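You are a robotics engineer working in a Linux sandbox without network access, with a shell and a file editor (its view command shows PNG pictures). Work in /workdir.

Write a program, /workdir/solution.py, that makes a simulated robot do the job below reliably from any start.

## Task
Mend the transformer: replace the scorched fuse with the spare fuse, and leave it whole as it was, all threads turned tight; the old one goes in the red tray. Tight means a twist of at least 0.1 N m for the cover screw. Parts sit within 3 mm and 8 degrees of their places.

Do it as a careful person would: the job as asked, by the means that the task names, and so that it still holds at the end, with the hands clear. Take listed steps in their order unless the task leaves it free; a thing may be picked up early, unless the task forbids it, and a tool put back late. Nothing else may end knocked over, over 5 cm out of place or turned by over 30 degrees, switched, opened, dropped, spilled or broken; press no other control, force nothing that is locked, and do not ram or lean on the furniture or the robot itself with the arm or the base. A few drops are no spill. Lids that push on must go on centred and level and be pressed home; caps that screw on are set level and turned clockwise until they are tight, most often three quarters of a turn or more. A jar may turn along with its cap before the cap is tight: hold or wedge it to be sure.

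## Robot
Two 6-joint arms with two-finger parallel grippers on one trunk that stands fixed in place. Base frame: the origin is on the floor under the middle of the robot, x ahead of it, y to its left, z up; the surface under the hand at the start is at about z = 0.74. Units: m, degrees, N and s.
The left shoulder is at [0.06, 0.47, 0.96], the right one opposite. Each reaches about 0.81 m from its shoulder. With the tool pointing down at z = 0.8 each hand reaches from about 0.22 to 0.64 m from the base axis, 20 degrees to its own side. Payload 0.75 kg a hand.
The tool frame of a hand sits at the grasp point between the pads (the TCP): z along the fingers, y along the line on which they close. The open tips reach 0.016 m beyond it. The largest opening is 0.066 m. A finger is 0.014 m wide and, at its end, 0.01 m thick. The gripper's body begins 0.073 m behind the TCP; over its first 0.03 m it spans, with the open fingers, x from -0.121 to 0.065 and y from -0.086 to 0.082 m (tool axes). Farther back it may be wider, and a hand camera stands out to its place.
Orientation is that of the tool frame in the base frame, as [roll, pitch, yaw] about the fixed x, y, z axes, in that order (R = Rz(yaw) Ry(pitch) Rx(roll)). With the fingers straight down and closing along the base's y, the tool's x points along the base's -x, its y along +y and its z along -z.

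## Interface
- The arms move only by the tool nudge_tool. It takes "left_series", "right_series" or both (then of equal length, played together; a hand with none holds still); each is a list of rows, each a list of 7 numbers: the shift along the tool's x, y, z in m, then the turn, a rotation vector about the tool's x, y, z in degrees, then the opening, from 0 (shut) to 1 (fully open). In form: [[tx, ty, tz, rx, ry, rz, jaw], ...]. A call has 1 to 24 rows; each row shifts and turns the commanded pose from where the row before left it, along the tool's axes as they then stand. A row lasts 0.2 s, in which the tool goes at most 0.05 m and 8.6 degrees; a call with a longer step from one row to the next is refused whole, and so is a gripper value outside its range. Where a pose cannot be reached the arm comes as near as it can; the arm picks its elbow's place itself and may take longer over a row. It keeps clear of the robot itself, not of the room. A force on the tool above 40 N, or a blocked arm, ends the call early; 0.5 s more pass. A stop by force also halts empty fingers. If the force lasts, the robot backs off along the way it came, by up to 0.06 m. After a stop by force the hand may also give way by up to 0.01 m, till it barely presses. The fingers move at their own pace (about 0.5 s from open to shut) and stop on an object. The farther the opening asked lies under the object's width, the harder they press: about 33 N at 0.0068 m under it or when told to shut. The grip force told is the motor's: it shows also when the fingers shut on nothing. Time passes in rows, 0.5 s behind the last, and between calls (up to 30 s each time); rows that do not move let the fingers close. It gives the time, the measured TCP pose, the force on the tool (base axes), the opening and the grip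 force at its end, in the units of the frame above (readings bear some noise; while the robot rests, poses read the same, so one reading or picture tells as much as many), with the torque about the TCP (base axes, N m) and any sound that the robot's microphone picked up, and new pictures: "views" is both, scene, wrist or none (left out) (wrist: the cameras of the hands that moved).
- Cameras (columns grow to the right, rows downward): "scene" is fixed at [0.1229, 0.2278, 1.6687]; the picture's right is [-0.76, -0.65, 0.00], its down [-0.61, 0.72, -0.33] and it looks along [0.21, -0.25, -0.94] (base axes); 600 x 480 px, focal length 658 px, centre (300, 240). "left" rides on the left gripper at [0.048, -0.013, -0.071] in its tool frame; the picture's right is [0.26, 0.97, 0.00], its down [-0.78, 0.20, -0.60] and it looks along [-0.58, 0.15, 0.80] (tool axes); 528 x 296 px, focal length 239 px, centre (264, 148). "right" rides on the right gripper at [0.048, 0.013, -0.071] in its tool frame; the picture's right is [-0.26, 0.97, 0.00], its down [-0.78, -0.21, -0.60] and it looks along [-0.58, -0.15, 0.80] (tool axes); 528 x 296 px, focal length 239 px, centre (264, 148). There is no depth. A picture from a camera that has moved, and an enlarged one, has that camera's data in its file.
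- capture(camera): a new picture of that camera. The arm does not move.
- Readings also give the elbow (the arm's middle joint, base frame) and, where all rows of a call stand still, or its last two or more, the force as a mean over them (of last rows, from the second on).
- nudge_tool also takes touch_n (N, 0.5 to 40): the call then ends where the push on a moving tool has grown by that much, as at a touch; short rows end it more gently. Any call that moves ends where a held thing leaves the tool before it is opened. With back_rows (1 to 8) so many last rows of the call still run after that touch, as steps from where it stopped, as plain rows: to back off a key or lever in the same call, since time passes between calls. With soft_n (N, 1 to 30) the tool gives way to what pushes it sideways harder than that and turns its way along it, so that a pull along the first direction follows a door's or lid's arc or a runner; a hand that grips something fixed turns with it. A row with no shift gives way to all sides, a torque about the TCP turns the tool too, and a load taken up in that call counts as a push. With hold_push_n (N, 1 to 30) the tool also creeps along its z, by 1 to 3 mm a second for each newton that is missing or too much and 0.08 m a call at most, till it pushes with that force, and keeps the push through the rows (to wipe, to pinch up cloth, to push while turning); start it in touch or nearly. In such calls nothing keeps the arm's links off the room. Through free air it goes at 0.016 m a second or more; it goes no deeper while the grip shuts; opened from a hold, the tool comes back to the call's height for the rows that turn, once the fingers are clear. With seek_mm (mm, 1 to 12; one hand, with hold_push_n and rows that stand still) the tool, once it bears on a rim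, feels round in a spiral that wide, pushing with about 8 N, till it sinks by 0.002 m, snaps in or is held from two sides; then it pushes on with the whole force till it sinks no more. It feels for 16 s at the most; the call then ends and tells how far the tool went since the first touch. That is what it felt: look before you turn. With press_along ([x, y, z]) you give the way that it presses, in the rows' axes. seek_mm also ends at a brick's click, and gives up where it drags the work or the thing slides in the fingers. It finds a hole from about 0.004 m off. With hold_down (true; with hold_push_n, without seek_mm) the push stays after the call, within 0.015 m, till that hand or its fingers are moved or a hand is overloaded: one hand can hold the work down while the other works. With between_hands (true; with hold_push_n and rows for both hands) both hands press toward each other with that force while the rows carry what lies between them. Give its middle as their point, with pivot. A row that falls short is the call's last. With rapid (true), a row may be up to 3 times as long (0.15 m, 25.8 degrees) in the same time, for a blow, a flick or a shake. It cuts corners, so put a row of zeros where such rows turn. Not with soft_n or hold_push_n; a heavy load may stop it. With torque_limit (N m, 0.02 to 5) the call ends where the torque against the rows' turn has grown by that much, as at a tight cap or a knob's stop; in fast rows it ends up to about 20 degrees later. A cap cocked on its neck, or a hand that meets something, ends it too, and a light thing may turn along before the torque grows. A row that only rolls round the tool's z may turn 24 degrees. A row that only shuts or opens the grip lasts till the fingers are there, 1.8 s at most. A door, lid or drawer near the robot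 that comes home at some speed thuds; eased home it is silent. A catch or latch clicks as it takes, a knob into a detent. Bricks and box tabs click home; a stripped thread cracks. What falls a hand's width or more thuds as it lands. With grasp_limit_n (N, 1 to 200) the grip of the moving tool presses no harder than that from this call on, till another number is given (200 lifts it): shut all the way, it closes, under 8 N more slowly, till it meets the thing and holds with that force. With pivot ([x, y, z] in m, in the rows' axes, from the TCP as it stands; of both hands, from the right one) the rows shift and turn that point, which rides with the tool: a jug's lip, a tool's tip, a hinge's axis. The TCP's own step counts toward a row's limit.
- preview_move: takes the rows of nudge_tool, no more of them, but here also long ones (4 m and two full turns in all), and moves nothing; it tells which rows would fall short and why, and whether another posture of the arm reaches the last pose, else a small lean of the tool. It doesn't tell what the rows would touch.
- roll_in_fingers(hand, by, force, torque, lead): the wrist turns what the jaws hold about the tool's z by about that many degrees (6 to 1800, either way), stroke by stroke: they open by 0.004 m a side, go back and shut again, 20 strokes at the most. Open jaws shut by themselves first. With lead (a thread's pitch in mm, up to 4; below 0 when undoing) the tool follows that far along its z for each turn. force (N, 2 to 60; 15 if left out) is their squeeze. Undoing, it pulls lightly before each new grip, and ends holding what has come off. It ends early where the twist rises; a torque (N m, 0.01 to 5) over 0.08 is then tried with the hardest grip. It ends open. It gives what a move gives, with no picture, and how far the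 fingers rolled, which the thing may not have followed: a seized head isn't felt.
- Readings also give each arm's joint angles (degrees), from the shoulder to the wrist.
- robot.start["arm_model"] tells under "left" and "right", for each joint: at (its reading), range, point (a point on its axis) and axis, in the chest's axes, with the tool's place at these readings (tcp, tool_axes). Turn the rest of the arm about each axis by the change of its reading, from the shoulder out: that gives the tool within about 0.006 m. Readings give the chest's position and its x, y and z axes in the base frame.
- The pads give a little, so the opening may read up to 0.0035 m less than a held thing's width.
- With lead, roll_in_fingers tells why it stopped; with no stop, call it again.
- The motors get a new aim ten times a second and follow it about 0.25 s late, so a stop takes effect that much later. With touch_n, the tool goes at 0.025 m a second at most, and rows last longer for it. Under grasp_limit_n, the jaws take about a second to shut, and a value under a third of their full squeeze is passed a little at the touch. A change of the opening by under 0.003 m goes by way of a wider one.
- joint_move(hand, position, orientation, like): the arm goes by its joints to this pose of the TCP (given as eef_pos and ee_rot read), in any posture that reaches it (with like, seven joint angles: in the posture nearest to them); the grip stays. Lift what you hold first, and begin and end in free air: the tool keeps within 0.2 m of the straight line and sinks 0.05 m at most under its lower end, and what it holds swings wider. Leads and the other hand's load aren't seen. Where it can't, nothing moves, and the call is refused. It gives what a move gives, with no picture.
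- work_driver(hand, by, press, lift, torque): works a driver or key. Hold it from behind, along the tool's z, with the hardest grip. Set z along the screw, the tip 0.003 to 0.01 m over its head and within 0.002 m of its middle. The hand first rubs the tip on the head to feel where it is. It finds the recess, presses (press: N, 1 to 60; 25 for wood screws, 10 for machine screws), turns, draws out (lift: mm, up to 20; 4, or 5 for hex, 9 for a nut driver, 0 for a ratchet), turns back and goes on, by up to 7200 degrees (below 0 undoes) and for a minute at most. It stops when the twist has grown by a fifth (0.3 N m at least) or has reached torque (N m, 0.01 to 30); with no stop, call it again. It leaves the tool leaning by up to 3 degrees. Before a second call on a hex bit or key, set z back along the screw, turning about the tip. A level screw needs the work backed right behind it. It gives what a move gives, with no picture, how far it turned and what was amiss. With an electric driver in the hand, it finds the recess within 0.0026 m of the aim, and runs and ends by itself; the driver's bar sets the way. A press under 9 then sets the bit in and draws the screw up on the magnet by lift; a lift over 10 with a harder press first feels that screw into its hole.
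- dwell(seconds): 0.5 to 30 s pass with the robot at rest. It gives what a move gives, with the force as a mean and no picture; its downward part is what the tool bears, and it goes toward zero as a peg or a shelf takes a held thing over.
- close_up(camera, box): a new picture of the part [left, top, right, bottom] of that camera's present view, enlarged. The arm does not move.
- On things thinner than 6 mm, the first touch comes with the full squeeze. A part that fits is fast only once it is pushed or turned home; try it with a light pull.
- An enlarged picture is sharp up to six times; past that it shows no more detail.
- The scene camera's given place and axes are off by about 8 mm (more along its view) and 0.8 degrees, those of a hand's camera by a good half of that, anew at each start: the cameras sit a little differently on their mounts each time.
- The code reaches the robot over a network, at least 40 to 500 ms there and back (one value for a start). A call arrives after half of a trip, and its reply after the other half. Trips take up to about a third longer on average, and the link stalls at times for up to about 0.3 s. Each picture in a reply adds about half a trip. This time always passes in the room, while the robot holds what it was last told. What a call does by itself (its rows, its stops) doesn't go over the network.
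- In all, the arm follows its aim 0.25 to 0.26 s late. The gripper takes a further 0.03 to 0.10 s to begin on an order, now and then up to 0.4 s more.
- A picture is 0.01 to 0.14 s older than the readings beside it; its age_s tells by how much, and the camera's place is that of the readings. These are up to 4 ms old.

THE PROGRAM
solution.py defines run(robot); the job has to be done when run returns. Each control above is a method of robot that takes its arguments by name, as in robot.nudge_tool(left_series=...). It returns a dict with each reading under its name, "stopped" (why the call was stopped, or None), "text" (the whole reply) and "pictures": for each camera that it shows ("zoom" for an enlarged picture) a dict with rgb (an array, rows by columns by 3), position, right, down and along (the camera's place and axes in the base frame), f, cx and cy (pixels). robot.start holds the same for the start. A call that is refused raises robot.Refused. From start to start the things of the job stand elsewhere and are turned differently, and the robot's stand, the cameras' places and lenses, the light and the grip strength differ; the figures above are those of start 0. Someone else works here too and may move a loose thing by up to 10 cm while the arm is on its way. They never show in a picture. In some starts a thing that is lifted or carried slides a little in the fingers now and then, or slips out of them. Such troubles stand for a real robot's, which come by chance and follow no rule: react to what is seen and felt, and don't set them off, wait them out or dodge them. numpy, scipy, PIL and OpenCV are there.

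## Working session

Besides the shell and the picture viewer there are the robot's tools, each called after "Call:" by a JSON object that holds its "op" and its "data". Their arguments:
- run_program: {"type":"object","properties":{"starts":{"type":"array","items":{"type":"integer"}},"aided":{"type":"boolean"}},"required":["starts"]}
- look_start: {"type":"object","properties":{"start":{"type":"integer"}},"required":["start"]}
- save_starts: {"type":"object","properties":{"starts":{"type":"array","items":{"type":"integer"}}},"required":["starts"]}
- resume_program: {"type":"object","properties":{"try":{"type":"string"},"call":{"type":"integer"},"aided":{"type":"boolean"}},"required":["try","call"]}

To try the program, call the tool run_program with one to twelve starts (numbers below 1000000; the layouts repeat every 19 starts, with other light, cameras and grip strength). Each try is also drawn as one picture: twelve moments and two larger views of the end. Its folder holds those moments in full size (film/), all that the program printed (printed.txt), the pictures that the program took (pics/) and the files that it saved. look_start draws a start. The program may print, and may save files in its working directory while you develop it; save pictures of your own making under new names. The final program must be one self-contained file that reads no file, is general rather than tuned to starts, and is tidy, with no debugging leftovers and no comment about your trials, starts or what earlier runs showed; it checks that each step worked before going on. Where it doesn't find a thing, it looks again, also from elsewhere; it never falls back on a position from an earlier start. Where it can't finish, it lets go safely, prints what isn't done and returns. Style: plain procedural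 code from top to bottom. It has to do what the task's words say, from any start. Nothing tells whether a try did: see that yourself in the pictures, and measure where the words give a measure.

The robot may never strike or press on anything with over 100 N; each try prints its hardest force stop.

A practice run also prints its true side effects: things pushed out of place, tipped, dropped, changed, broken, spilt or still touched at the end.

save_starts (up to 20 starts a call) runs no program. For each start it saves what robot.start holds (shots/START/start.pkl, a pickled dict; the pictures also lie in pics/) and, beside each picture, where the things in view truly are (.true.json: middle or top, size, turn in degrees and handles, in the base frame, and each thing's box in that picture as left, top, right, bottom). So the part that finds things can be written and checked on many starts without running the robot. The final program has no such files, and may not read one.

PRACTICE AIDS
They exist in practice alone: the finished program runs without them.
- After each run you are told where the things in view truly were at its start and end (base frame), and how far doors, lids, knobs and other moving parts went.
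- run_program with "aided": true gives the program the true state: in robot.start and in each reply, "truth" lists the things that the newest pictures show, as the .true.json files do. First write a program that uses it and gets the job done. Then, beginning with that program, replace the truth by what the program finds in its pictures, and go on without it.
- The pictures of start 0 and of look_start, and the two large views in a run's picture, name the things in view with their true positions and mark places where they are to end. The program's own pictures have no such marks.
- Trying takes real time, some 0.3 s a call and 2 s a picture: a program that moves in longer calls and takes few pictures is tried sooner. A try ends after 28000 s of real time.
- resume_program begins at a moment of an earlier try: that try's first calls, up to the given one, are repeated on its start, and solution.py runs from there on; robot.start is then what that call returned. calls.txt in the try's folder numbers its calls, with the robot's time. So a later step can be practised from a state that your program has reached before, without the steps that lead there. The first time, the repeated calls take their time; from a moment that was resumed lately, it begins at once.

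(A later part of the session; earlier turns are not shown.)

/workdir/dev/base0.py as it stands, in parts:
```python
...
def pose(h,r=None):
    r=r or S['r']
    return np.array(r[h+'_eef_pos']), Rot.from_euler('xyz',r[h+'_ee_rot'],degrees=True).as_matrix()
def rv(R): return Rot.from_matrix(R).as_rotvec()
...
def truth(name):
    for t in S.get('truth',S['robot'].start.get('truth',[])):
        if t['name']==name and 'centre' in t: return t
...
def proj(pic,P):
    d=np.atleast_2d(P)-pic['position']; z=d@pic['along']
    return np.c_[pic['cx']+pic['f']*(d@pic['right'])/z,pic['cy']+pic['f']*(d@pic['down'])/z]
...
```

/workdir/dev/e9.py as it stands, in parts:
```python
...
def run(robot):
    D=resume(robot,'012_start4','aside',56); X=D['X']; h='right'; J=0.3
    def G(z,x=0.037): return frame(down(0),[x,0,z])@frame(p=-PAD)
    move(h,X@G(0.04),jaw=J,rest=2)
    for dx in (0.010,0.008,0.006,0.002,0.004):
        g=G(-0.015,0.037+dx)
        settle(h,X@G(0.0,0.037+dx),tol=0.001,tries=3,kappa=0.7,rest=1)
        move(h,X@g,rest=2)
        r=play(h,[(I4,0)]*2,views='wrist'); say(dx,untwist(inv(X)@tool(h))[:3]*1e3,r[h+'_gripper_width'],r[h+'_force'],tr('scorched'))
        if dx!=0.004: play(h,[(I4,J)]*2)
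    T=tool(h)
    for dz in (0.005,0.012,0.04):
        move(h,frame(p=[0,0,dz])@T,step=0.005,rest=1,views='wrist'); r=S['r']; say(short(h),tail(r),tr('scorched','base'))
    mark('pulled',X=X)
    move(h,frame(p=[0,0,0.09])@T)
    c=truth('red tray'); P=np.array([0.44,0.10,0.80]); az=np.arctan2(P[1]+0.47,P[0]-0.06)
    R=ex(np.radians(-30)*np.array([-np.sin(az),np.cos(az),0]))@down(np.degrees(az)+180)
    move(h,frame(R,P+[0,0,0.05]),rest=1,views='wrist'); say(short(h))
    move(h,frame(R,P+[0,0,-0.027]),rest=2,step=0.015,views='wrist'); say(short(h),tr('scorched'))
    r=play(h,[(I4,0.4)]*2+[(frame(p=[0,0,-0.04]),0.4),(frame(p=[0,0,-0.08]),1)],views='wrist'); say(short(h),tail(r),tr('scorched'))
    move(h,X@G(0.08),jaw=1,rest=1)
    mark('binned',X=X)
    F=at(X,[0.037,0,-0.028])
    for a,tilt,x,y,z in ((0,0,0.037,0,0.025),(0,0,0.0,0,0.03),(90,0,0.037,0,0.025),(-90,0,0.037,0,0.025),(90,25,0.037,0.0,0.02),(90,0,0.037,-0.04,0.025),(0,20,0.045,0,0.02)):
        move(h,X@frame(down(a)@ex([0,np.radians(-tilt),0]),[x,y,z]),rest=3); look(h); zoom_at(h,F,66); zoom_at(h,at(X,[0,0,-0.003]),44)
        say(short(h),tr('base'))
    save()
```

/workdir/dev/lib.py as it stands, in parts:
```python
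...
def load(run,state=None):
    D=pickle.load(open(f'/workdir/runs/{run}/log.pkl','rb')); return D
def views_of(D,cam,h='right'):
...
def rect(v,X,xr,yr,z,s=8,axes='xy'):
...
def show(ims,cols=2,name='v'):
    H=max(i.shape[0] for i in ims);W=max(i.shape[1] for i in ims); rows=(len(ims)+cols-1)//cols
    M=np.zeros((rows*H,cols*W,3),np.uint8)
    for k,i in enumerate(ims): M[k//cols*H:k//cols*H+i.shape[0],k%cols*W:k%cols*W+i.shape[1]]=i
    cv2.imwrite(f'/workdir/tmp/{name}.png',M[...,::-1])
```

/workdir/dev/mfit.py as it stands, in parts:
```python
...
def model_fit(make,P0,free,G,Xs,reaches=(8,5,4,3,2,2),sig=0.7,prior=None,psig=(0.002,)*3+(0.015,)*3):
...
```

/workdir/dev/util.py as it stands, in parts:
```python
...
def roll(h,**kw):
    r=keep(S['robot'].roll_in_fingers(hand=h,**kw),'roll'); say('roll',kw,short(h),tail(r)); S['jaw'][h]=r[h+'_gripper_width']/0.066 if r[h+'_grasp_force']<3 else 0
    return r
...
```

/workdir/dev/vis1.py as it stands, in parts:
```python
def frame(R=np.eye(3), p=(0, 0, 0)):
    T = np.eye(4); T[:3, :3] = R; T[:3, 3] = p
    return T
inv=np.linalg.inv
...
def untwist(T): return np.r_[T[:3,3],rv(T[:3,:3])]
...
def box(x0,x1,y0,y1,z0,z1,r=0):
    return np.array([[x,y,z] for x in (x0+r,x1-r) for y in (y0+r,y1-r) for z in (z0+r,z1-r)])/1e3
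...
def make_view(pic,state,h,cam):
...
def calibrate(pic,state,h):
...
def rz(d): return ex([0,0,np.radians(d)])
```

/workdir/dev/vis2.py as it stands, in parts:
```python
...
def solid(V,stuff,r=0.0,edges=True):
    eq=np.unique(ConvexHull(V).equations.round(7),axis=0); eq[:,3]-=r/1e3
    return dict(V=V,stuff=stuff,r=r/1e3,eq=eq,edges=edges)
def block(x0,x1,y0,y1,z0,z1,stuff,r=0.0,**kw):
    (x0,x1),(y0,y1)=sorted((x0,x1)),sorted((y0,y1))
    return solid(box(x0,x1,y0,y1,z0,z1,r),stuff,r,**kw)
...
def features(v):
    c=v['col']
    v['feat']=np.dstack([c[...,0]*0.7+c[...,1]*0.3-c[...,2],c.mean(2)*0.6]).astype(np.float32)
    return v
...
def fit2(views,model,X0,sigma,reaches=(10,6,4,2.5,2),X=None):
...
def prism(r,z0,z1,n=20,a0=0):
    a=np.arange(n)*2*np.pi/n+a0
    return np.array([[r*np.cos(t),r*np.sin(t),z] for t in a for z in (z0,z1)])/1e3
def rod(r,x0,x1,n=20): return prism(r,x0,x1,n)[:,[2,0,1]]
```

View /workdir/tmp/v.png

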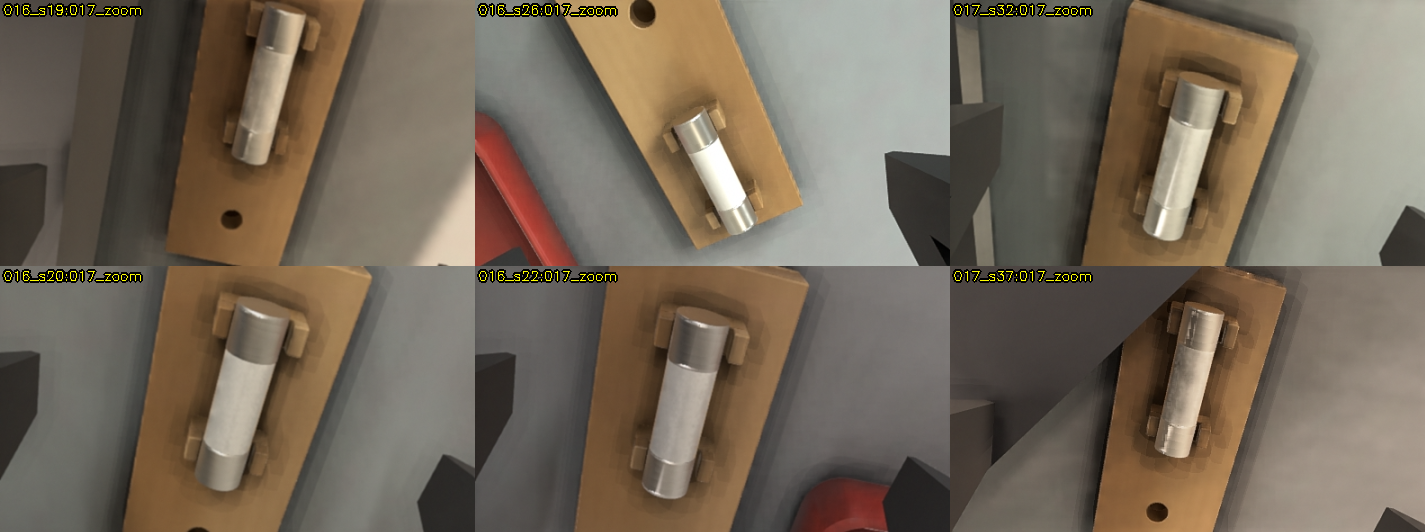

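```bash
cd /workdir; cat dev/a12.py | head -40; cat > dev/models.py <<'E'
COVER=[block(-65.5,65.5,-27,27,-55,0,'blue',1.5)]
FUSE=[solid(rod(5,-19,19),'white')]
def base_parts(c=37.4):
    m=[block(-68,96,-29,29,-60,-55,'plate'),
       solid(np.r_[box(-62.5,62.5,-23.5,23.5,-55,-49),box(-60.3,60.3,-21.3,21.3,-49,-47)],'black'),
       solid(prism(5.7,-47,-3,6),'brass'),block(-57.6,-11.2,-9,9,-47,-8,'iron'),
       block(-53,-17,-21,21,-45,-17,'copper',6,edges=False),block(73,92,-22,22,-55,-42,'white',edges=False)]
    for s in (1,-1):
        m+=[block(c+s*10.2,c+s*22.8,-8.1,8.1,-47,-33,'white',0.6),block(c+s*19.85,c+s*21.75,-7.5,7.5,-33,-26.3,'brass',0.3)]
        m+=[block(c+s*11.8,c+s*20.3,t*5.65,t*7.5,-33,-26.3,'brass',0.3) for t in (1,-1)]
    return m
BASE=base_parts()
E
cat > dev/a20.py <<'E'
exec(open('/workdir/dev/lib.py').read()); exec(open('/workdir/dev/vis2.py').read()); exec(open('/workdir/dev/mfit.py').read()); exec(open('/workdir/dev/models.py').read())
def survey(run):
    D=load(run); T=pickle.load(open(f'/workdir/runs/{run}/truth.pkl','rb'))
    cam={h:calibrate(D['start']['pictures'][h],D['start'],h)[0] for h in('left','right')}
    V=[]
    for l in D['log']:
        for k,p in l['reply'].get('pictures',{}).items():
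            if k=='scene': continue
            h=l['tag'] if k=='zoom' else k
            v=features(make_view(p,l['state'],h,cam[h])); v['tag']=l['tag']; v['kind']=k; V.append(v)
    return D,T,V
if __name__=='__main__':
    P0=dict(x0=-27,x1=63,y=20,zt=-15,a=12,b=18,sy=9,st=-1,r=5,L=19)
    def make(p):
        m=[block(p['x0'],p['x1'],-p['y'],p['y'],-24,p['zt'],'wood'),solid(rod(p['r'],-p['L'],p['L']),'white')]
        return m
    G=[];Xs=[];ims=[]
    for run in ('016_start20','016_start22','016_start26','017_start32','016_start19','017_start33'):
        D,T,V=survey(run); f=T['spare fuse']; X=frame(rz(f['yaw']),f['centre'])
        X,cov,q,n=fit2(V[-3:-2],make(P0),X,[0.02]*3+[0.05]*3,(40,30,20,12,8,5,3))
        X,cov,q,n=fit2(V[-3:],make(P0),X,[0.02]*3+[0.05]*3,(8,5,3,2)); print(run,q,n,untwist(inv(frame(rz(f['yaw']),f['centre']))@X)*K)
        G.append(V[-3:]);Xs.append(X)
    p,Xs=model_fit(make,P0,['x0','x1','y','zt','r'],G,Xs,psig=(0.01,)*3+(0.05,)*3)
    for g,X in zip(G,Xs): ims+=[rect(g[-1],X,(-30,30),(-22,22),-1,8)]
    show(ims,3)
E
python3 dev/a20.py
```

```text
exec(open('/workdir/dev/lib.py').read()); exec(open('/workdir/dev/vis2.py').read()); exec(open('/workdir/dev/mfit.py').read())
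p,Xs=pickle.load(open('tmp/basep2.pkl','rb'))
G,_=pickle.load(open('tmp/basefit.pkl','rb')); G=[[features(v) for v in g] for g in G[:6]]
def base(p):
    g=type('o',(),p)
    m=[block(g.px0,g.px1,-g.py,g.py,-60,g.pz,'plate',0.3),solid(np.r_[box(-g.fx,g.fx,-g.fy,g.fy,g.pz-0.01,g.cz),box(-g.fx+g.ch,g.fx-g.ch,-g.fy+g.ch,g.fy-g.ch,g.fz,g.fz)[::2]],'black'),solid(prism(g.sr,g.fz-.01,g.sz,6,0),'brass'),
       block(g.lx0,g.lx1,-g.ly,g.ly,g.fz-.01,g.lz,'iron')]
    for s in (1,-1):
        m+=[block(g.c+s*g.pi,g.c+s*g.po,-g.pw,g.pw,g.fz-.6,g.ptop,'white',0.6),block(g.c+s*g.wo,g.c+s*g.we,-g.wy1,g.wy1,g.ptop-.3,g.wz,'brass',0.3)]
        m+=[block(g.c+s*g.wi,g.c+s*(g.wo+.5),t*g.wy0,t*g.wy1,g.ptop-.3,g.wz,'brass',0.3) for t in (1,-1)]
    m+=[block(-53,-17,-21,21,-45,-17,'copper',6,edges=False),block(73,92,-22,22,-55,-42,'white',edges=False)]
    return m
p.update(fx=62.5,fy=23.6,cz=-49,ch=1.6,fz=-47)
free=[k for k in p if k not in ('px0','px1','py','sz','pz','fx0','fx1','ez')]
p,Xs=model_fit(base,p,free,G,Xs,(4,3,3,2,2),psig=(0.002,)*3+(0.02,)*3)
M=base(p)
for g,X1 in zip(G,Xs): print(untwist(inv(Xs[0])@X1)*K,fit2(g,M,X1,[0.003]*3+[0.02]*3,(2,2))[2:])
D=load('012_start4'); st=pickle.load(open('runs/012_start4/state_aside.pkl','rb')); X=st['X']; cam=st['S']['cam']['right']
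V=[features(v) for v in views_of(D,cam) if v['i']>13]; G2=[V[i:i+2] for i in range(0,10,2)]
Mf=M+[solid(rod(5,p['c']-19,p['c']+19)+[0,0,-0.028],'burnt',edges=False)]
ims=[]
for g in G2:
    X1,cov,q,n=fit2(g,Mf,X,[0.004]*3+[0.03]*3); print(untwist(inv(X)@X1)*K,q,n); ims.append(draw2(g[1],X1,Mf,1.5))
    ims.append(rect(g[1],X1,(10,65),(-14,14),-28,s=14))
show(ims[2:8],2)
016_start20 0.6615146831530139 647 [ 1.09 -0.28  1.52  2.75 -0.49  0.93]
016_start22 0.24924012158054712 658 [ 5.43 -9.69  3.43 -1.36 -0.32  1.03]
016_start26 0.540796963946869 527 [-9.85  2.55  6.12  4.01  1.01 -0.61]
017_start32 0.5432835820895522 670 [10.16 -2.81  0.82  4.53 -0.88  0.49]
016_start19 0.8134715025906736 579 [-12.91   3.31   1.44   2.03   1.41   2.01]
017_start33 0.5746606334841629 663 [ 0.54 -0.71  2.44  1.97 -0.56 -1.21]
{'x0': -28.55, 'x1': 63.81, 'y': 20.44, 'zt': -11.89, 'r': 5.3} rms 0.2624252050041453
```

View /workdir/tmp/v.png

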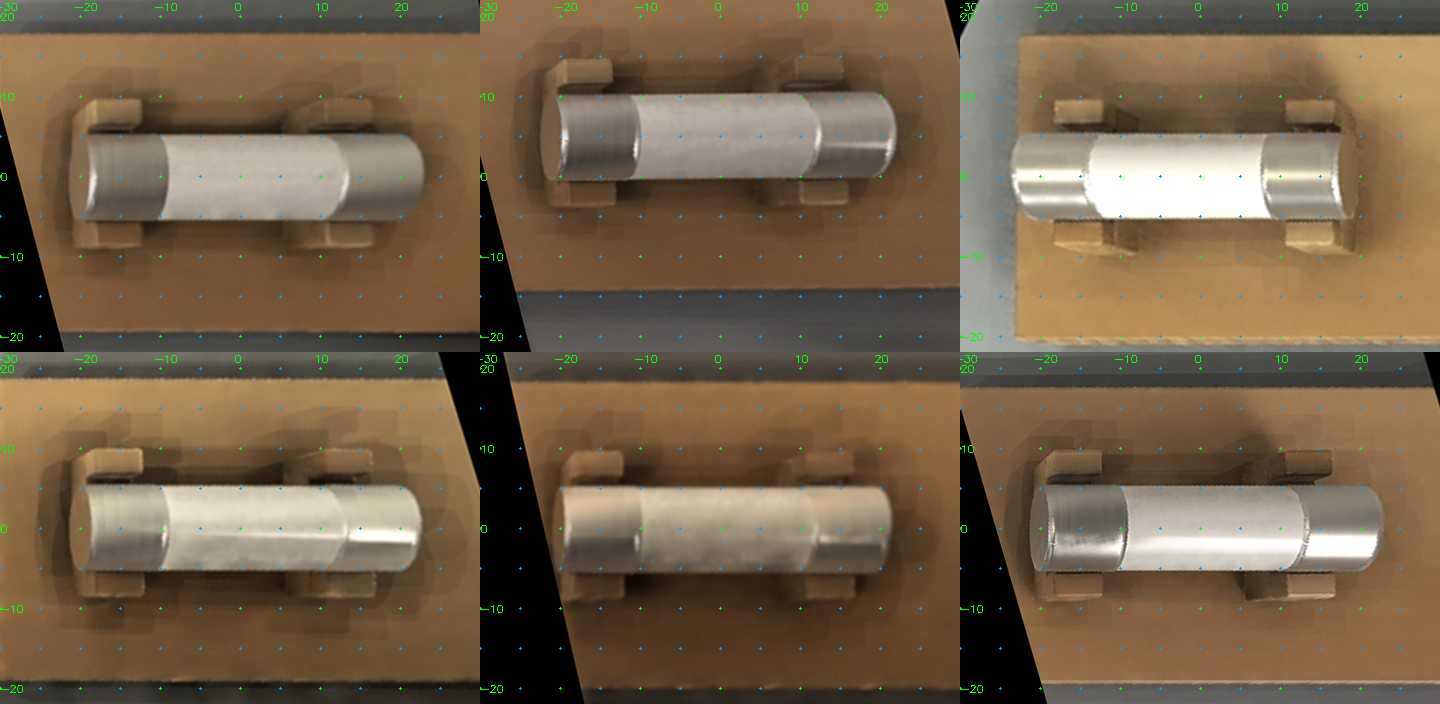

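```bash
mkdir -p /workdir/src; cd /workdir; cat > src/10_geom.py <<'E'
"""Replace the transformer's scorched fuse with the spare one and close it again."""
import cv2
import numpy as np
from scipy.spatial import ConvexHull
from scipy.spatial.transform import Rotation

TABLE = 0.74
MM = 0.001
HANDS = ("left", "right")
SHOULDER = {"left": np.array([0.06, 0.47]), "right": np.array([0.06, -0.47])}
S = {}  # the robot, its newest readings and what is known of the table

inv = np.linalg.inv
norm = np.linalg.norm


class Failed(Exception):
    """A step could not be completed."""


# ---------------------------------------------------------------- poses (4 x 4 matrices)

def rot(vector):
    return Rotation.from_rotvec(vector).as_matrix()


def rotvec(R):
    return Rotation.from_matrix(R).as_rotvec()


def frame(R=None, p=(0, 0, 0)):
    T = np.eye(4)
    T[:3, 3] = p
    if R is not None:
        T[:3, :3] = R
    return T


def shift(x=0.0, y=0.0, z=0.0):
    return frame(p=(x, y, z))


def turn(x=0.0, y=0.0, z=0.0):
    """A turn given as a rotation vector in degrees."""
    return frame(rot(np.radians([x, y, z])))


def twist(x):
    return frame(rot(x[3:]), x[:3])


def untwist(T):
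    return np.r_[T[:3, 3], rotvec(T[:3, :3])]


def at(T, points):
    return np.asarray(points) @ T[:3, :3].T + T[:3, 3]


def unit(v):
    return v / np.maximum(norm(v, axis=-1, keepdims=True), 1e-12)


def wrap(degrees):
    return (degrees + 180) % 360 - 180


def heading(T):
    return np.degrees(np.arctan2(T[1, 0], T[0, 0]))


def lean(T):
    return np.degrees(np.arccos(min(1.0, abs(T[2, 2]))))


def level(xy, z, yaw):
    return shift(xy[0], xy[1], z) @ turn(z=yaw)


DOWN = turn(x=180)  # fingers down, the tool's x along the frame's x


E
cat > src/20_models.py <<'E'
# ---------------------------------------------------------------- shapes of the things (mm)

WARMTH = {"brass": 2, "copper": 2, "wood": 2, "red": 3, "orange": 3, "blue": -2}
LIGHTNESS = {"black": 0, "iron": 1, "plate": 2, "metal": 3, "white": 4}


def corners(x0, x1, y0, y1, z0, z1, r=0.0):
    (x0, x1), (y0, y1) = sorted((x0, x1)), sorted((y0, y1))
    return np.array([[x, y, z] for x in (x0 + r, x1 - r) for y in (y0 + r, y1 - r) for z in (z0 + r, z1 - r)])


def prism(r, z0, z1, sides=20):
    angles = np.arange(sides) * 2 * np.pi / sides
    return np.array([[r * np.cos(a), r * np.sin(a), z] for a in angles for z in (z0, z1)])


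def solid(points, stuff, r=0.0, outlined=True):
    """The convex hull of the points, rounded off by r."""
    planes = np.unique(ConvexHull(points * MM).equations.round(7), axis=0)
    planes[:, 3] -= r * MM
    return dict(points=points * MM, planes=planes, stuff=stuff, r=r * MM, outlined=outlined)


def block(x0, x1, y0, y1, z0, z1, stuff, r=0.0, outlined=True):
    return solid(corners(x0, x1, y0, y1, z0, z1, r), stuff, r, outlined)


def rounded_plan(x, y, r, z0, z1):
    return np.vstack([prism(r, z0, z1, 12) + [sx * (x - r), sy * (y - r), 0] for sx in (1, -1) for sy in (1, -1)])


def screw_head(rise=0.0):
    return solid(np.r_[prism(5.5, 0, 2.8), prism(4, 2.8, 4)] + [0, 0, rise / MM], "metal")


def finger_tip(width, side, length):
    return np.array([[x + dx * d, side * (width / MM / 2 + y + dy * d), 16 - d] for d in (0, length)
                     for x, dx in ((8.9, 0.206), (-0.9, -0.312)) for y, dy in ((0, 0.077), (1.45, 0.431))]) * MM


# The transformer's frame: origin in the middle of the seated cover's top, x toward the terminal block.
SEAT = shift(37.4 * MM, 0, -28 * MM)  # the fuse in its clips
COVER = [block(-65.5, 65.5, -27, 27, -55, 0, "blue", 1.5)]
BASE = [block(-68, 96, -29, 29, -60, -55, "plate"),
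        solid(np.r_[corners(-62.5, 62.5, -23.5, 23.5, -55, -49), corners(-60.3, 60.3, -21.3, 21.3, -49, -47)], "black"),
        solid(prism(5.7, -47, -3, 6), "brass"),
        block(-57.6, -11.2, -9, 9, -47, -8, "iron"),
        block(-53, -17, -21, 21, -45, -17, "copper", 6, outlined=False),
        block(73, 92, -22, 22, -55, -42, "white", outlined=False)]
for end in (1, -1):
    BASE += [block(37.4 + end * 10.2, 37.4 + end * 22.8, -8.1, 8.1, -47, -33, "white", 0.6),
             block(37.4 + end * 19.85, 37.4 + end * 21.75, -7.5, 7.5, -33, -26.3, "brass", 0.3),
             block(37.4 + end * 11.8, 37.4 + end * 20.3, 5.65, 7.5, -33, -26.3, "brass", 0.3),
             block(37.4 + end * 11.8, 37.4 + end * 20.3, -5.65, -7.5, -33, -26.3, "brass", 0.3)]
FUSE = [solid(prism(5.15, -19, 19)[:, [2, 0, 1]], "white")]
BOARD = [block(-27, 63, -20, 20, -24, -12, "wood")]  # the fuse rest, from the middle of the fuse on it
TRAY = [solid(rounded_plan(55, 40, 10, -24, 0), "red")]
STAND = [block(-40, 40, -40, 40, -66, 0, "wood")]


E
cat > src/30_vision.py <<'E'
# ---------------------------------------------------------------- pictures

def nominal_mount(hand):
    side = 1 if hand == "right" else -1
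    right, along = np.array([-0.2560 * side, 0.9667, 0]), np.array([-0.5762, -0.1526 * side, 0.8029])
    axes = Rotation.from_matrix(np.c_[right, np.cross(along, right), along]).as_matrix()
    return frame(axes, (0.048, 0.013 * side, -0.071))


def pixels(view, points):
    """Where points given in the camera's frame lie in the picture."""
    return points[..., :2] / np.maximum(points[..., 2:], 0.004) * view["f"] + [view["cx"] - 0.5, view["cy"] - 0.5]


def project(view, points):
    return pixels(view, at(inv(view["camera"]), points))


def ground(view, uv, z):
    """Where the ray through a pixel meets the height z."""
    ray = view["camera"][:3, :3] @ [(uv[0] + 0.5 - view["cx"]) / view["f"], (uv[1] + 0.5 - view["cy"]) / view["f"], 1]
    eye = view["camera"][:3, 3]
    return eye + ray * (z - eye[2]) / min(ray[2], -1e-3)


def sample(image, uv):
    grid = np.asarray(uv, np.float32).reshape(-1, uv.shape[-2], 2)
    values = cv2.remap(image, grid[..., 0], grid[..., 1], cv2.INTER_LINEAR, borderMode=cv2.BORDER_REPLICATE)
    return values.reshape(uv.shape[:-1] + image.shape[2:])


def fill_hull(mask, uv):
    cv2.fillConvexPoly(mask, cv2.convexHull(np.round(uv).clip(-1e4, 1e4).astype(np.int32)), 1)


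def make_view(picture, camera, tool=None, width=0.0):
    """A picture with its colours scaled so that the table is a grey of 1, and with the fingers masked."""
    view = dict(rgb=picture["rgb"], f=picture["f"], cx=picture["cx"], cy=picture["cy"], camera=camera, tool=tool)
    rgb = cv2.GaussianBlur(picture["rgb"].astype(np.float32), (0, 0), 0.8)
    few = rgb[::4, ::4].reshape(-1, 3)
    total = few.sum(1).clip(1)
    greyish = (abs(few[:, 0] - few[:, 2]) < 0.11 * total) & (total > 150) & (total < 690)
    colour = rgb / (np.median(few[greyish], 0) if greyish.sum() > 200 else np.float32(110))
    view["colour"] = colour
    view["traits"] = np.dstack([0.7 * colour[..., 0] + 0.3 * colour[..., 1] - colour[..., 2], 0.6 * colour.mean(2)])
    hidden = np.zeros(rgb.shape[:2], np.uint8)
    if tool is not None:
        for side in (1, -1):
            fill_hull(hidden, project(view, at(tool, finger_tip(width, side, 62))))
    view["hidden"] = cv2.dilate(hidden, np.ones((7, 7), np.uint8))
    return view


def in_sight(view, uv):
    rows, columns = view["hidden"].shape
    seen = (uv[:, 0] > 3) & (uv[:, 0] < columns - 4) & (uv[:, 1] > 3) & (uv[:, 1] < rows - 4)
    seen[seen] = view["hidden"][uv[seen, 1].astype(int), uv[seen, 0].astype(int)] == 0
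    return seen


def outward(normals, points):
    """Picture normals at points of the camera's frame, as directions square to the line of sight."""
    return np.c_[normals, -(normals * points[:, :2]).sum(1) / points[:, 2]]


def silhouette(view, T, part, spacing):
    """Points on the outline of one part, which T takes to the camera's frame, and their picture normals."""
    V = part["points"]
    C = at(T, V)
    uv = pixels(view, C)
    hull = cv2.convexHull(uv.astype(np.float32), returnPoints=False).ravel()
    a, b = hull, np.roll(hull, -1)
    length = norm(uv[b] - uv[a], axis=1)
    count = np.minimum(length / spacing + 0.7, 60).astype(int) * (np.minimum(C[a, 2], C[b, 2]) > 0.005)
    count *= np.minimum(a, b) < part.get("free_corners", len(V))
    edge = np.repeat(np.arange(len(a)), count)
    along = (np.arange(len(edge)) - (np.cumsum(count) - count)[edge] + 0.5) / count[edge]
    points = V[a][edge] + along[:, None] * (V[b] - V[a])[edge]
    normals = unit(uv[b] - uv[a])[edge][:, ::-1] * [1, -1]
    return points + part["r"] * unit(outward(normals, at(T, points))) @ T[:3, :3], normals


def first_hit(model, eye, rays):
    """Which part each ray meets first; -1 for none."""
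    nearest, index = np.full(len(rays), np.inf), np.full(len(rays), -1)
    for i, part in enumerate(model):
        slope = rays @ part["planes"][:, :3].T
        t = -(part["planes"][:, :3] @ eye + part["planes"][:, 3]) / np.where(abs(slope) < 1e-12, 1e-12, slope)
        enter, leave = np.where(slope < 0, t, 0).max(1), np.where(slope >= 0, t, np.inf).min(1)
        hit = (enter < leave) & (enter < nearest)
        nearest[hit], index[hit] = enter[hit], i
    return index


def contours(view, X, model, spacing=3.0, everywhere=False):
    """The edges that the model shows at the pose X: points, picture normals and the change of warmth
    and lightness to be expected across them (zeros where any change will do)."""
    T = inv(view["camera"]) @ X
    outlines = [(i, *silhouette(view, T, part, spacing)) for i, part in enumerate(model) if part["outlined"]]
    owner = np.concatenate([np.full(len(points), i) for i, points, _ in outlines])
    points, normals = np.vstack([o[1] for o in outlines]), np.vstack([o[2] for o in outlines])
    C = at(T, points)
    side, eye = unit(outward(normals, C)), inv(T)[:3, 3]
    inner = first_hit(model, eye, (C - 0.3 * MM * side) @ T[:3, :3])
    outer = first_hit(model, eye, (C + 0.8 * MM * side) @ T[:3, :3])
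    warm = np.array([WARMTH.get(part["stuff"], 0) for part in model] + [0])
    light = np.array([LIGHTNESS.get(part["stuff"], 2) for part in model] + [2])
    warmer, lighter = np.sign(warm[inner] - warm[outer]), np.sign(light[inner] - light[outer])
    expected = np.c_[warmer, lighter * (warmer == 0)]
    keep = (inner == owner) & (expected.any(1) | (outer < 0))
    if not everywhere:
        keep &= in_sight(view, pixels(view, C))
    return points[keep], normals[keep], expected[keep]


def contrast(inside, outside, expected):
    change = (inside - outside) / ((inside[..., 1:] + outside[..., 1:]) / 2 + 0.3)
    return np.where(expected.any(-1), (change * expected).sum(-1), norm(change, axis=-1))


def find_edges(view, uv, normals, expected, reach):
    """The offset along each normal to the best edge within reach (px), and its strength."""
    t = np.arange(-np.ceil(reach) - 1, np.ceil(reach) + 1.01, 0.5)
    values = sample(view["traits"], uv[:, None] + normals[:, None] * t[:, None])
    g, t = contrast(values[:, :-4], values[:, 4:], expected[:, None]), t[2:-2]
    i, k = np.arange(len(uv)), np.argmax(g * (1 - 0.5 * (t / reach) ** 2), 1).clip(1, len(t) - 2)
    for _ in range(2):
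        k = (k + (g[i, k + 1] > g[i, k]) - (g[i, k - 1] > g[i, k]).astype(int)).clip(1, len(t) - 2)
    a, b, c = g[i, k - 1], g[i, k], g[i, k + 1]
    offset = t[k] + 0.5 * np.clip(0.5 * (a - c) / np.minimum(a - 2 * b + c, -1e-9), -1, 1)
    return offset, b * (b >= np.maximum(a, c))


def fit(views, model, guess, spread, reaches=(8, 5, 3, 2, 2), edges=contours):
    """Move the model from the guess until its edges lie on those of the views.

    spread: how far the guess may be off (m and degrees, along and about the model's axes).
    Returns the pose and the share of the model's edges that were found."""
    prior = np.diag(1 / np.r_[spread[:3], np.radians(spread[3:])] ** 2)
    X, found, total = guess, 0, 0
    for reach in reaches:
        matches, total = [], 0
        for view in views:
            points, normals, expected = edges(view, X, model)
            total += len(points)
            if len(points):
                zoom = max(1, view["f"] / 240) ** (0.8 if reach > 3 else 0.4) if view["tool"] is not None else 1
                uv = project(view, at(X, points))
                offset, strength = find_edges(view, uv, normals, expected, reach * zoom)
                k = strength > 0.03
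                uv = uv + offset[:, None] * normals
                matches.append((view, points[k], normals[k], uv[k], zoom, np.minimum(strength[k] / 0.12, 1)))
        for _ in range(4):
            A, b, found = prior.copy(), -prior @ untwist(inv(guess) @ X), 0
            for view, points, normals, uv, zoom, weight in matches:
                T = inv(view["camera"]) @ X
                C = at(T, points)
                miss = ((uv - pixels(view, C)) * normals).sum(1) / zoom
                slope = (outward(normals, C) * view["f"] / zoom / C[:, 2:]) @ T[:3, :3]
                J = np.c_[slope, np.cross(points, slope)]
                w = weight / (1 + (miss / (0.3 * reach)) ** 2) ** 2 * min(1, 3 / reach)
                A += J.T @ (J * w[:, None])
                b += J.T @ (w * miss)
                found += (abs(miss) < 0.9).sum()
            X = X @ twist(np.linalg.solve(A, b))
    return X, found / max(total, 20)


def search(view, model, guess, radius, yaws=(0,), scales=(1,)):
    """Try the model at the given turns all around the guess; returns the best pose and its score."""
    centre = np.vstack([part["points"] for part in model]).mean(0)
    C = at(inv(view["camera"]) @ guess, centre)
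    if C[2] < 0.02:
        return guess, 0.0
    span = radius * view["f"] / C[2]
    step = max(1.5, span / 14)
    grid = np.arange(-span, span + 0.1, step)
    offsets = np.array([(u, v) for u in grid for v in grid if np.hypot(u, v) <= span + 0.1])
    traits = cv2.GaussianBlur(view["traits"], (0, 0), 0.4 * step)
    visible = cv2.copyMakeBorder(1 - view["hidden"][1:-1, 1:-1], 1, 1, 1, 1, cv2.BORDER_CONSTANT).astype(np.float32)
    size = np.ptp(project(view, at(guess, np.vstack([part["points"] for part in model]))), axis=0).max()
    eye, best = view["camera"][:3, 3], (0.0, guess, offsets[0] * 0)
    for yaw in yaws:
        for scale in scales:
            X = guess @ shift(*centre) @ turn(z=yaw) @ shift(*-centre)
            X = shift(*(at(X, centre) - eye) * (1 / scale - 1)) @ X
            points, normals, expected = contours(view, X, model, max(2.0, size / 30), everywhere=True)
            if len(points) < 6:
                continue
            uv = project(view, at(X, points)) + offsets[:, None]
            g = contrast(sample(traits, uv - step * normals), sample(traits, uv + step * normals), expected)
            g = np.clip(g / 0.2, -0.5, 1) * np.where(expected.any(1), 1, 0.4)
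            score = (g * sample(visible, uv)).mean(1)
            if score.max() > best[0]:
                best = (score.max(), X, offsets[score.argmax()])
    score, X, offset = best
    middle = at(X, centre)
    return shift(*ground(view, project(view, middle) + offset, middle[2]) - middle) @ X, score


def finger_edges(view, X, model):
    T = inv(view["camera"]) @ X
    points, normals = (np.vstack(a) for a in zip(*[silhouette(view, T, part, 3.0) for part in model]))
    return points, normals, np.tile([0, -1], (len(points), 1))


def calibrate(picture, hand, width):
    """The hand camera's place on the gripper, from where the fingertips show in its picture."""
    mount = nominal_mount(hand)
    view = make_view(picture, mount)
    tips = [dict(points=finger_tip(width, side, 22), r=0.0, free_corners=4) for side in (1, -1)]
    points, normals, expected = finger_edges(view, np.eye(4), tips)
    uv = project(view, points)
    offsets = np.array([(u, v) for u in range(-28, 29, 2) for v in range(-28, 29, 2)])
    trials = []
    for scale in (0.9, 0.95, 1, 1.05, 1.1):
        moved = (uv - uv.mean(0)) * scale + uv.mean(0) + offsets[:, None]
        g = contrast(sample(view["traits"], moved - 2.5 * normals), sample(view["traits"], moved + 2.5 * normals), expected)
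        score = np.minimum(g, 0.2).mean(1)
        trials.append((score.max(), scale, *offsets[score.argmax()]))
    _, scale, du, dv = max(trials)
    C = at(inv(mount), points).mean(0)
    guess = shift(*mount[:3, :3] @ ((C + np.array([du, dv, 0]) * C[2] / view["f"]) / scale - C))
    X, share = fit([view], tips, guess, [6 * MM] * 3 + [0.3] * 3, (6, 4, 3, 2, 2), finger_edges)
    return inv(X) @ mount, share


E
cat > dev/off.py <<'E'
import sys,glob,os,pickle,time
for f in sorted(glob.glob('/workdir/src/[1-7]*.py')): exec(compile(open(f).read(),f,'exec'))
np.set_printoptions(precision=2,suppress=True,linewidth=200)
K=np.array([1e3,1e3,1e3,57.3,57.3,57.3])
def tool_of(st,h): return frame(Rotation.from_euler('xyz',st[h+'_ee_rot'],degrees=True).as_matrix(),st[h+'_eef_pos'])
def scene_cam(p): return frame(Rotation.from_matrix(np.c_[p['right'],p['down'],p['along']]).as_matrix(),p['position'])
def survey_data(run):
    D=pickle.load(open(f'/workdir/runs/{run}/log.pkl','rb')); T=pickle.load(open(f'/workdir/runs/{run}/truth.pkl','rb')); st=D['start']
    cam={h:calibrate(st['pictures'][h],h,st[h+'_gripper_width'])[0] for h in HANDS}
    V=[]
    for i,l in enumerate([dict(reply=st,state=st,tag='start')]+D['log']):
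        for k,p in l['reply'].get('pictures',{}).items():
            if k=='scene': v=make_view(p,scene_cam(p))
            else:
                h=l['tag'] if k=='zoom' else k; t=tool_of(l['state'],h); v=make_view(p,t@cam[h],t,l['state'][h+'_gripper_width'])
            v['tag']=l['tag']; v['kind']=k; v['i']=i; V.append(v)
    return T,V
RUNS=sorted([os.path.basename(r) for r in glob.glob('/workdir/runs/01[567]_*')],key=lambda r:int(r.split('start')[1]))
def draw(v,X,model,s=2,im=None):
    if im is None: im=cv2.resize(v['rgb'],None,fx=s,fy=s,interpolation=cv2.INTER_CUBIC)
    P,N,E=contours(v,X,model)
    for u,e in zip(project(v,at(X,P)),E): cv2.circle(im,tuple(np.round(((u+0.5)*s-0.5)*16).astype(int)),12,(255,0,255) if e[0] else (0,255,0) if e[1] else (0,255,255),-1,cv2.LINE_AA,4)
    return im
def rect(v,X,xr,yr,z,s=8,axes='xy',grid=True):
    gx,gy=np.meshgrid(np.arange(xr[0],xr[1],1/s),np.arange(yr[1],yr[0],-1/s))
    P={'xy':np.dstack([gx,gy,0*gx+z]),'xz':np.dstack([gx,0*gx+z,gy]),'yz':np.dstack([0*gx+z,gx,gy])}[axes]/1e3
    u=project(v,at(X,P)).astype(np.float32)
    im=cv2.remap(v['rgb'],u[...,0],u[...,1],cv2.INTER_CUBIC)
    if not grid: return im
    for x in range(int(np.ceil(xr[0]/5))*5,xr[1],5):
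        for y in range(int(np.ceil(yr[0]/5))*5,yr[1],5):
            cv2.circle(im,(int((x-xr[0])*s),int((yr[1]-y)*s)),1,(0,255,0) if x%10==0 and y%10==0 else (0,160,255),-1)
        if x%10==0: cv2.putText(im,str(x),(int((x-xr[0])*s)-6,10),0,0.35,(0,255,0))
    for y in range(int(np.ceil(yr[0]/10))*10,yr[1],10): cv2.putText(im,str(y),(0,int((yr[1]-y)*s)+4),0,0.35,(0,255,0))
    return im
def label(im,t): cv2.putText(im,str(t),(3,14),0,0.45,(0,0,0),3); cv2.putText(im,str(t),(3,14),0,0.45,(255,255,0),1); return im
def show(ims,cols=2,name='v'):
    H=max(i.shape[0] for i in ims);W=max(i.shape[1] for i in ims); rows=(len(ims)+cols-1)//cols
    M=np.zeros((rows*H,cols*W,3),np.uint8)
    for k,i in enumerate(ims): M[k//cols*H:k//cols*H+i.shape[0],k%cols*W:k%cols*W+i.shape[1]]=i
    cv2.imwrite(f'/workdir/tmp/{name}.png',M[...,::-1])
E
cat > dev/b1.py <<'E'
exec(open('/workdir/dev/off.py').read())
exec(open('/workdir/dev/lib.py').read(),OLD:={})
for s in range(19):
    st=pickle.load(open(f'shots/{s}/start.pkl','rb')); o=''
    for h in HANDS:
        t=time.time(); M,q=calibrate(st['pictures'][h],h,st[h+'_gripper_width']); dt=time.time()-t
        M0,q0=OLD['calibrate'](st['pictures'][h],st,h); o+=f" {h} q{q:.2f}/{q0:.2f} d={untwist(inv(M0)@M)[:3]*1e3} off={untwist(inv(nominal_mount(h))@M)[:3]*1e3}"
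    print(s,o)
print(dt)
ims=[]
for r in RUNS:
    T,V=survey_data(r); v=[v for v in V if v['kind']=='scene'][-1]; ims.append(label(cv2.resize(v['rgb'],None,fx=0.5,fy=0.5,interpolation=cv2.INTER_AREA),r))
show(ims,5)
E
python3 dev/b1.py
```

```text
0  left q0.84/0.99 d=[-0.03 -0.12  0.4 ] off=[-0.31 -4.03  1.32] right q0.88/0.88 d=[-0.09 -0.18  0.41] off=[ 6.54 -3.92  1.2 ]
1  left q1.00/0.99 d=[-0.08 -0.26  0.45] off=[ 5.25 -0.42 -3.48] right q0.99/0.98 d=[ 0.   -0.23  0.45] off=[-2.6   2.03 -4.1 ]
2  left q1.00/0.99 d=[-0.06 -0.1   0.33] off=[ 4.97 -6.49 -3.36] right q0.98/0.97 d=[-0.01 -0.19  0.35] off=[-0.52  0.2  -0.57]
3  left q1.00/1.00 d=[-0.   -0.09  0.32] off=[ 5.69 -3.83 -2.03] right q1.00/1.00 d=[-0.06 -0.15  0.3 ] off=[0.24 1.9  5.71]
4  left q0.85/0.92 d=[ 2.36 -1.97  6.46] off=[-2.91  1.86 -4.99] right q1.00/0.93 d=[-0.15 -0.09  0.11] off=[-0.07 -1.16  3.55]
5  left q1.00/0.93 d=[-0.06 -0.18  0.47] off=[-0.9  -3.   12.45] right q0.99/0.95 d=[ 0.05 -0.24  0.41] off=[-5.29 -0.96 -2.25]
6  left q1.00/0.98 d=[-0.11 -0.17  0.27] off=[1.13 0.18 7.23] right q0.97/0.96 d=[-0.04 -0.14  0.28] off=[-2.16  5.24 -1.88]
7  left q0.94/0.91 d=[-0.01 -0.14  0.42] off=[-5.19 -2.67 -1.21] right q0.75/0.70 d=[-0.03 -0.08  0.26] off=[5.31 1.11 7.19]
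8  left q1.00/1.00 d=[-0.04 -0.18  0.34] off=[-0.26 -3.71 -6.45] right q0.92/0.80 d=[-0.03 -0.1   0.27] off=[ 0.47  1.97 -5.18]
9  left q0.90/0.90 d=[ 0.   -0.14  0.41] off=[-2.07  2.24  5.88] right q1.00/0.98 d=[-0.01 -0.23  0.41] off=[1.61 2.75 8.38]
10  left q0.82/0.98 d=[ 2.73 -2.33  8.14] off=[ 3.08 -0.91  6.99] right q1.00/1.00 d=[-0.04 -0.17  0.25] off=[ 3.46 -2.95 -9.15]
11  left q1.00/1.00 d=[-0.04 -0.22  0.44] off=[  3.44  -1.86 -10.26] right q1.00/1.00 d=[-0.03 -0.17  0.33] off=[-3.23 -2.76  1.69]
12  left q1.00/1.00 d=[-0.01 -0.27  0.35] off=[ 1.29 -1.54  3.55] right q1.00/1.00 d=[-0.07 -0.18  0.34] off=[ 0.14  2.14 -0.22]
13  left q1.00/1.00 d=[-0.01 -0.2   0.33] off=[4.01 3.59 7.76] right q1.00/1.00 d=[-0.05 -0.16  0.28] off=[-1.65  0.02  3.43]
14  left q1.00/0.98 d=[-0.01 -0.15  0.37] off=[-0.73 -3.51  2.54] right q1.00/1.00 d=[-0.05 -0.12  0.32] off=[ 0.72 -2.65  2.03]
15  left q1.00/0.97 d=[ 0.03 -0.22  0.5 ] off=[ 3.99 -0.23 10.5 ] right q0.96/0.96 d=[ 0.05 -0.19  0.3 ] off=[-3.58  0.52 -6.14]
16  left q0.97/0.98 d=[ 0.03 -0.12  0.24] off=[-0.35  0.91 -0.94] right q1.00/1.00 d=[-0.07 -0.23  0.55] off=[ 2.97 -0.73 -3.46]
17  left q1.00/0.99 d=[ 0.01 -0.15  0.38] off=[-3.03 -3.11 -3.92] right q1.00/1.00 d=[-0.06 -0.15  0.22] off=[0.95 0.64 2.22]
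18  left q1.00/1.00 d=[-0.1  -0.23  0.31] off=[ 3.47  5.81 -4.72] right q0.97/0.99 d=[-0.14 -0.24  0.36] off=[-4.69  0.56 -0.07]
0.1368565559387207
```

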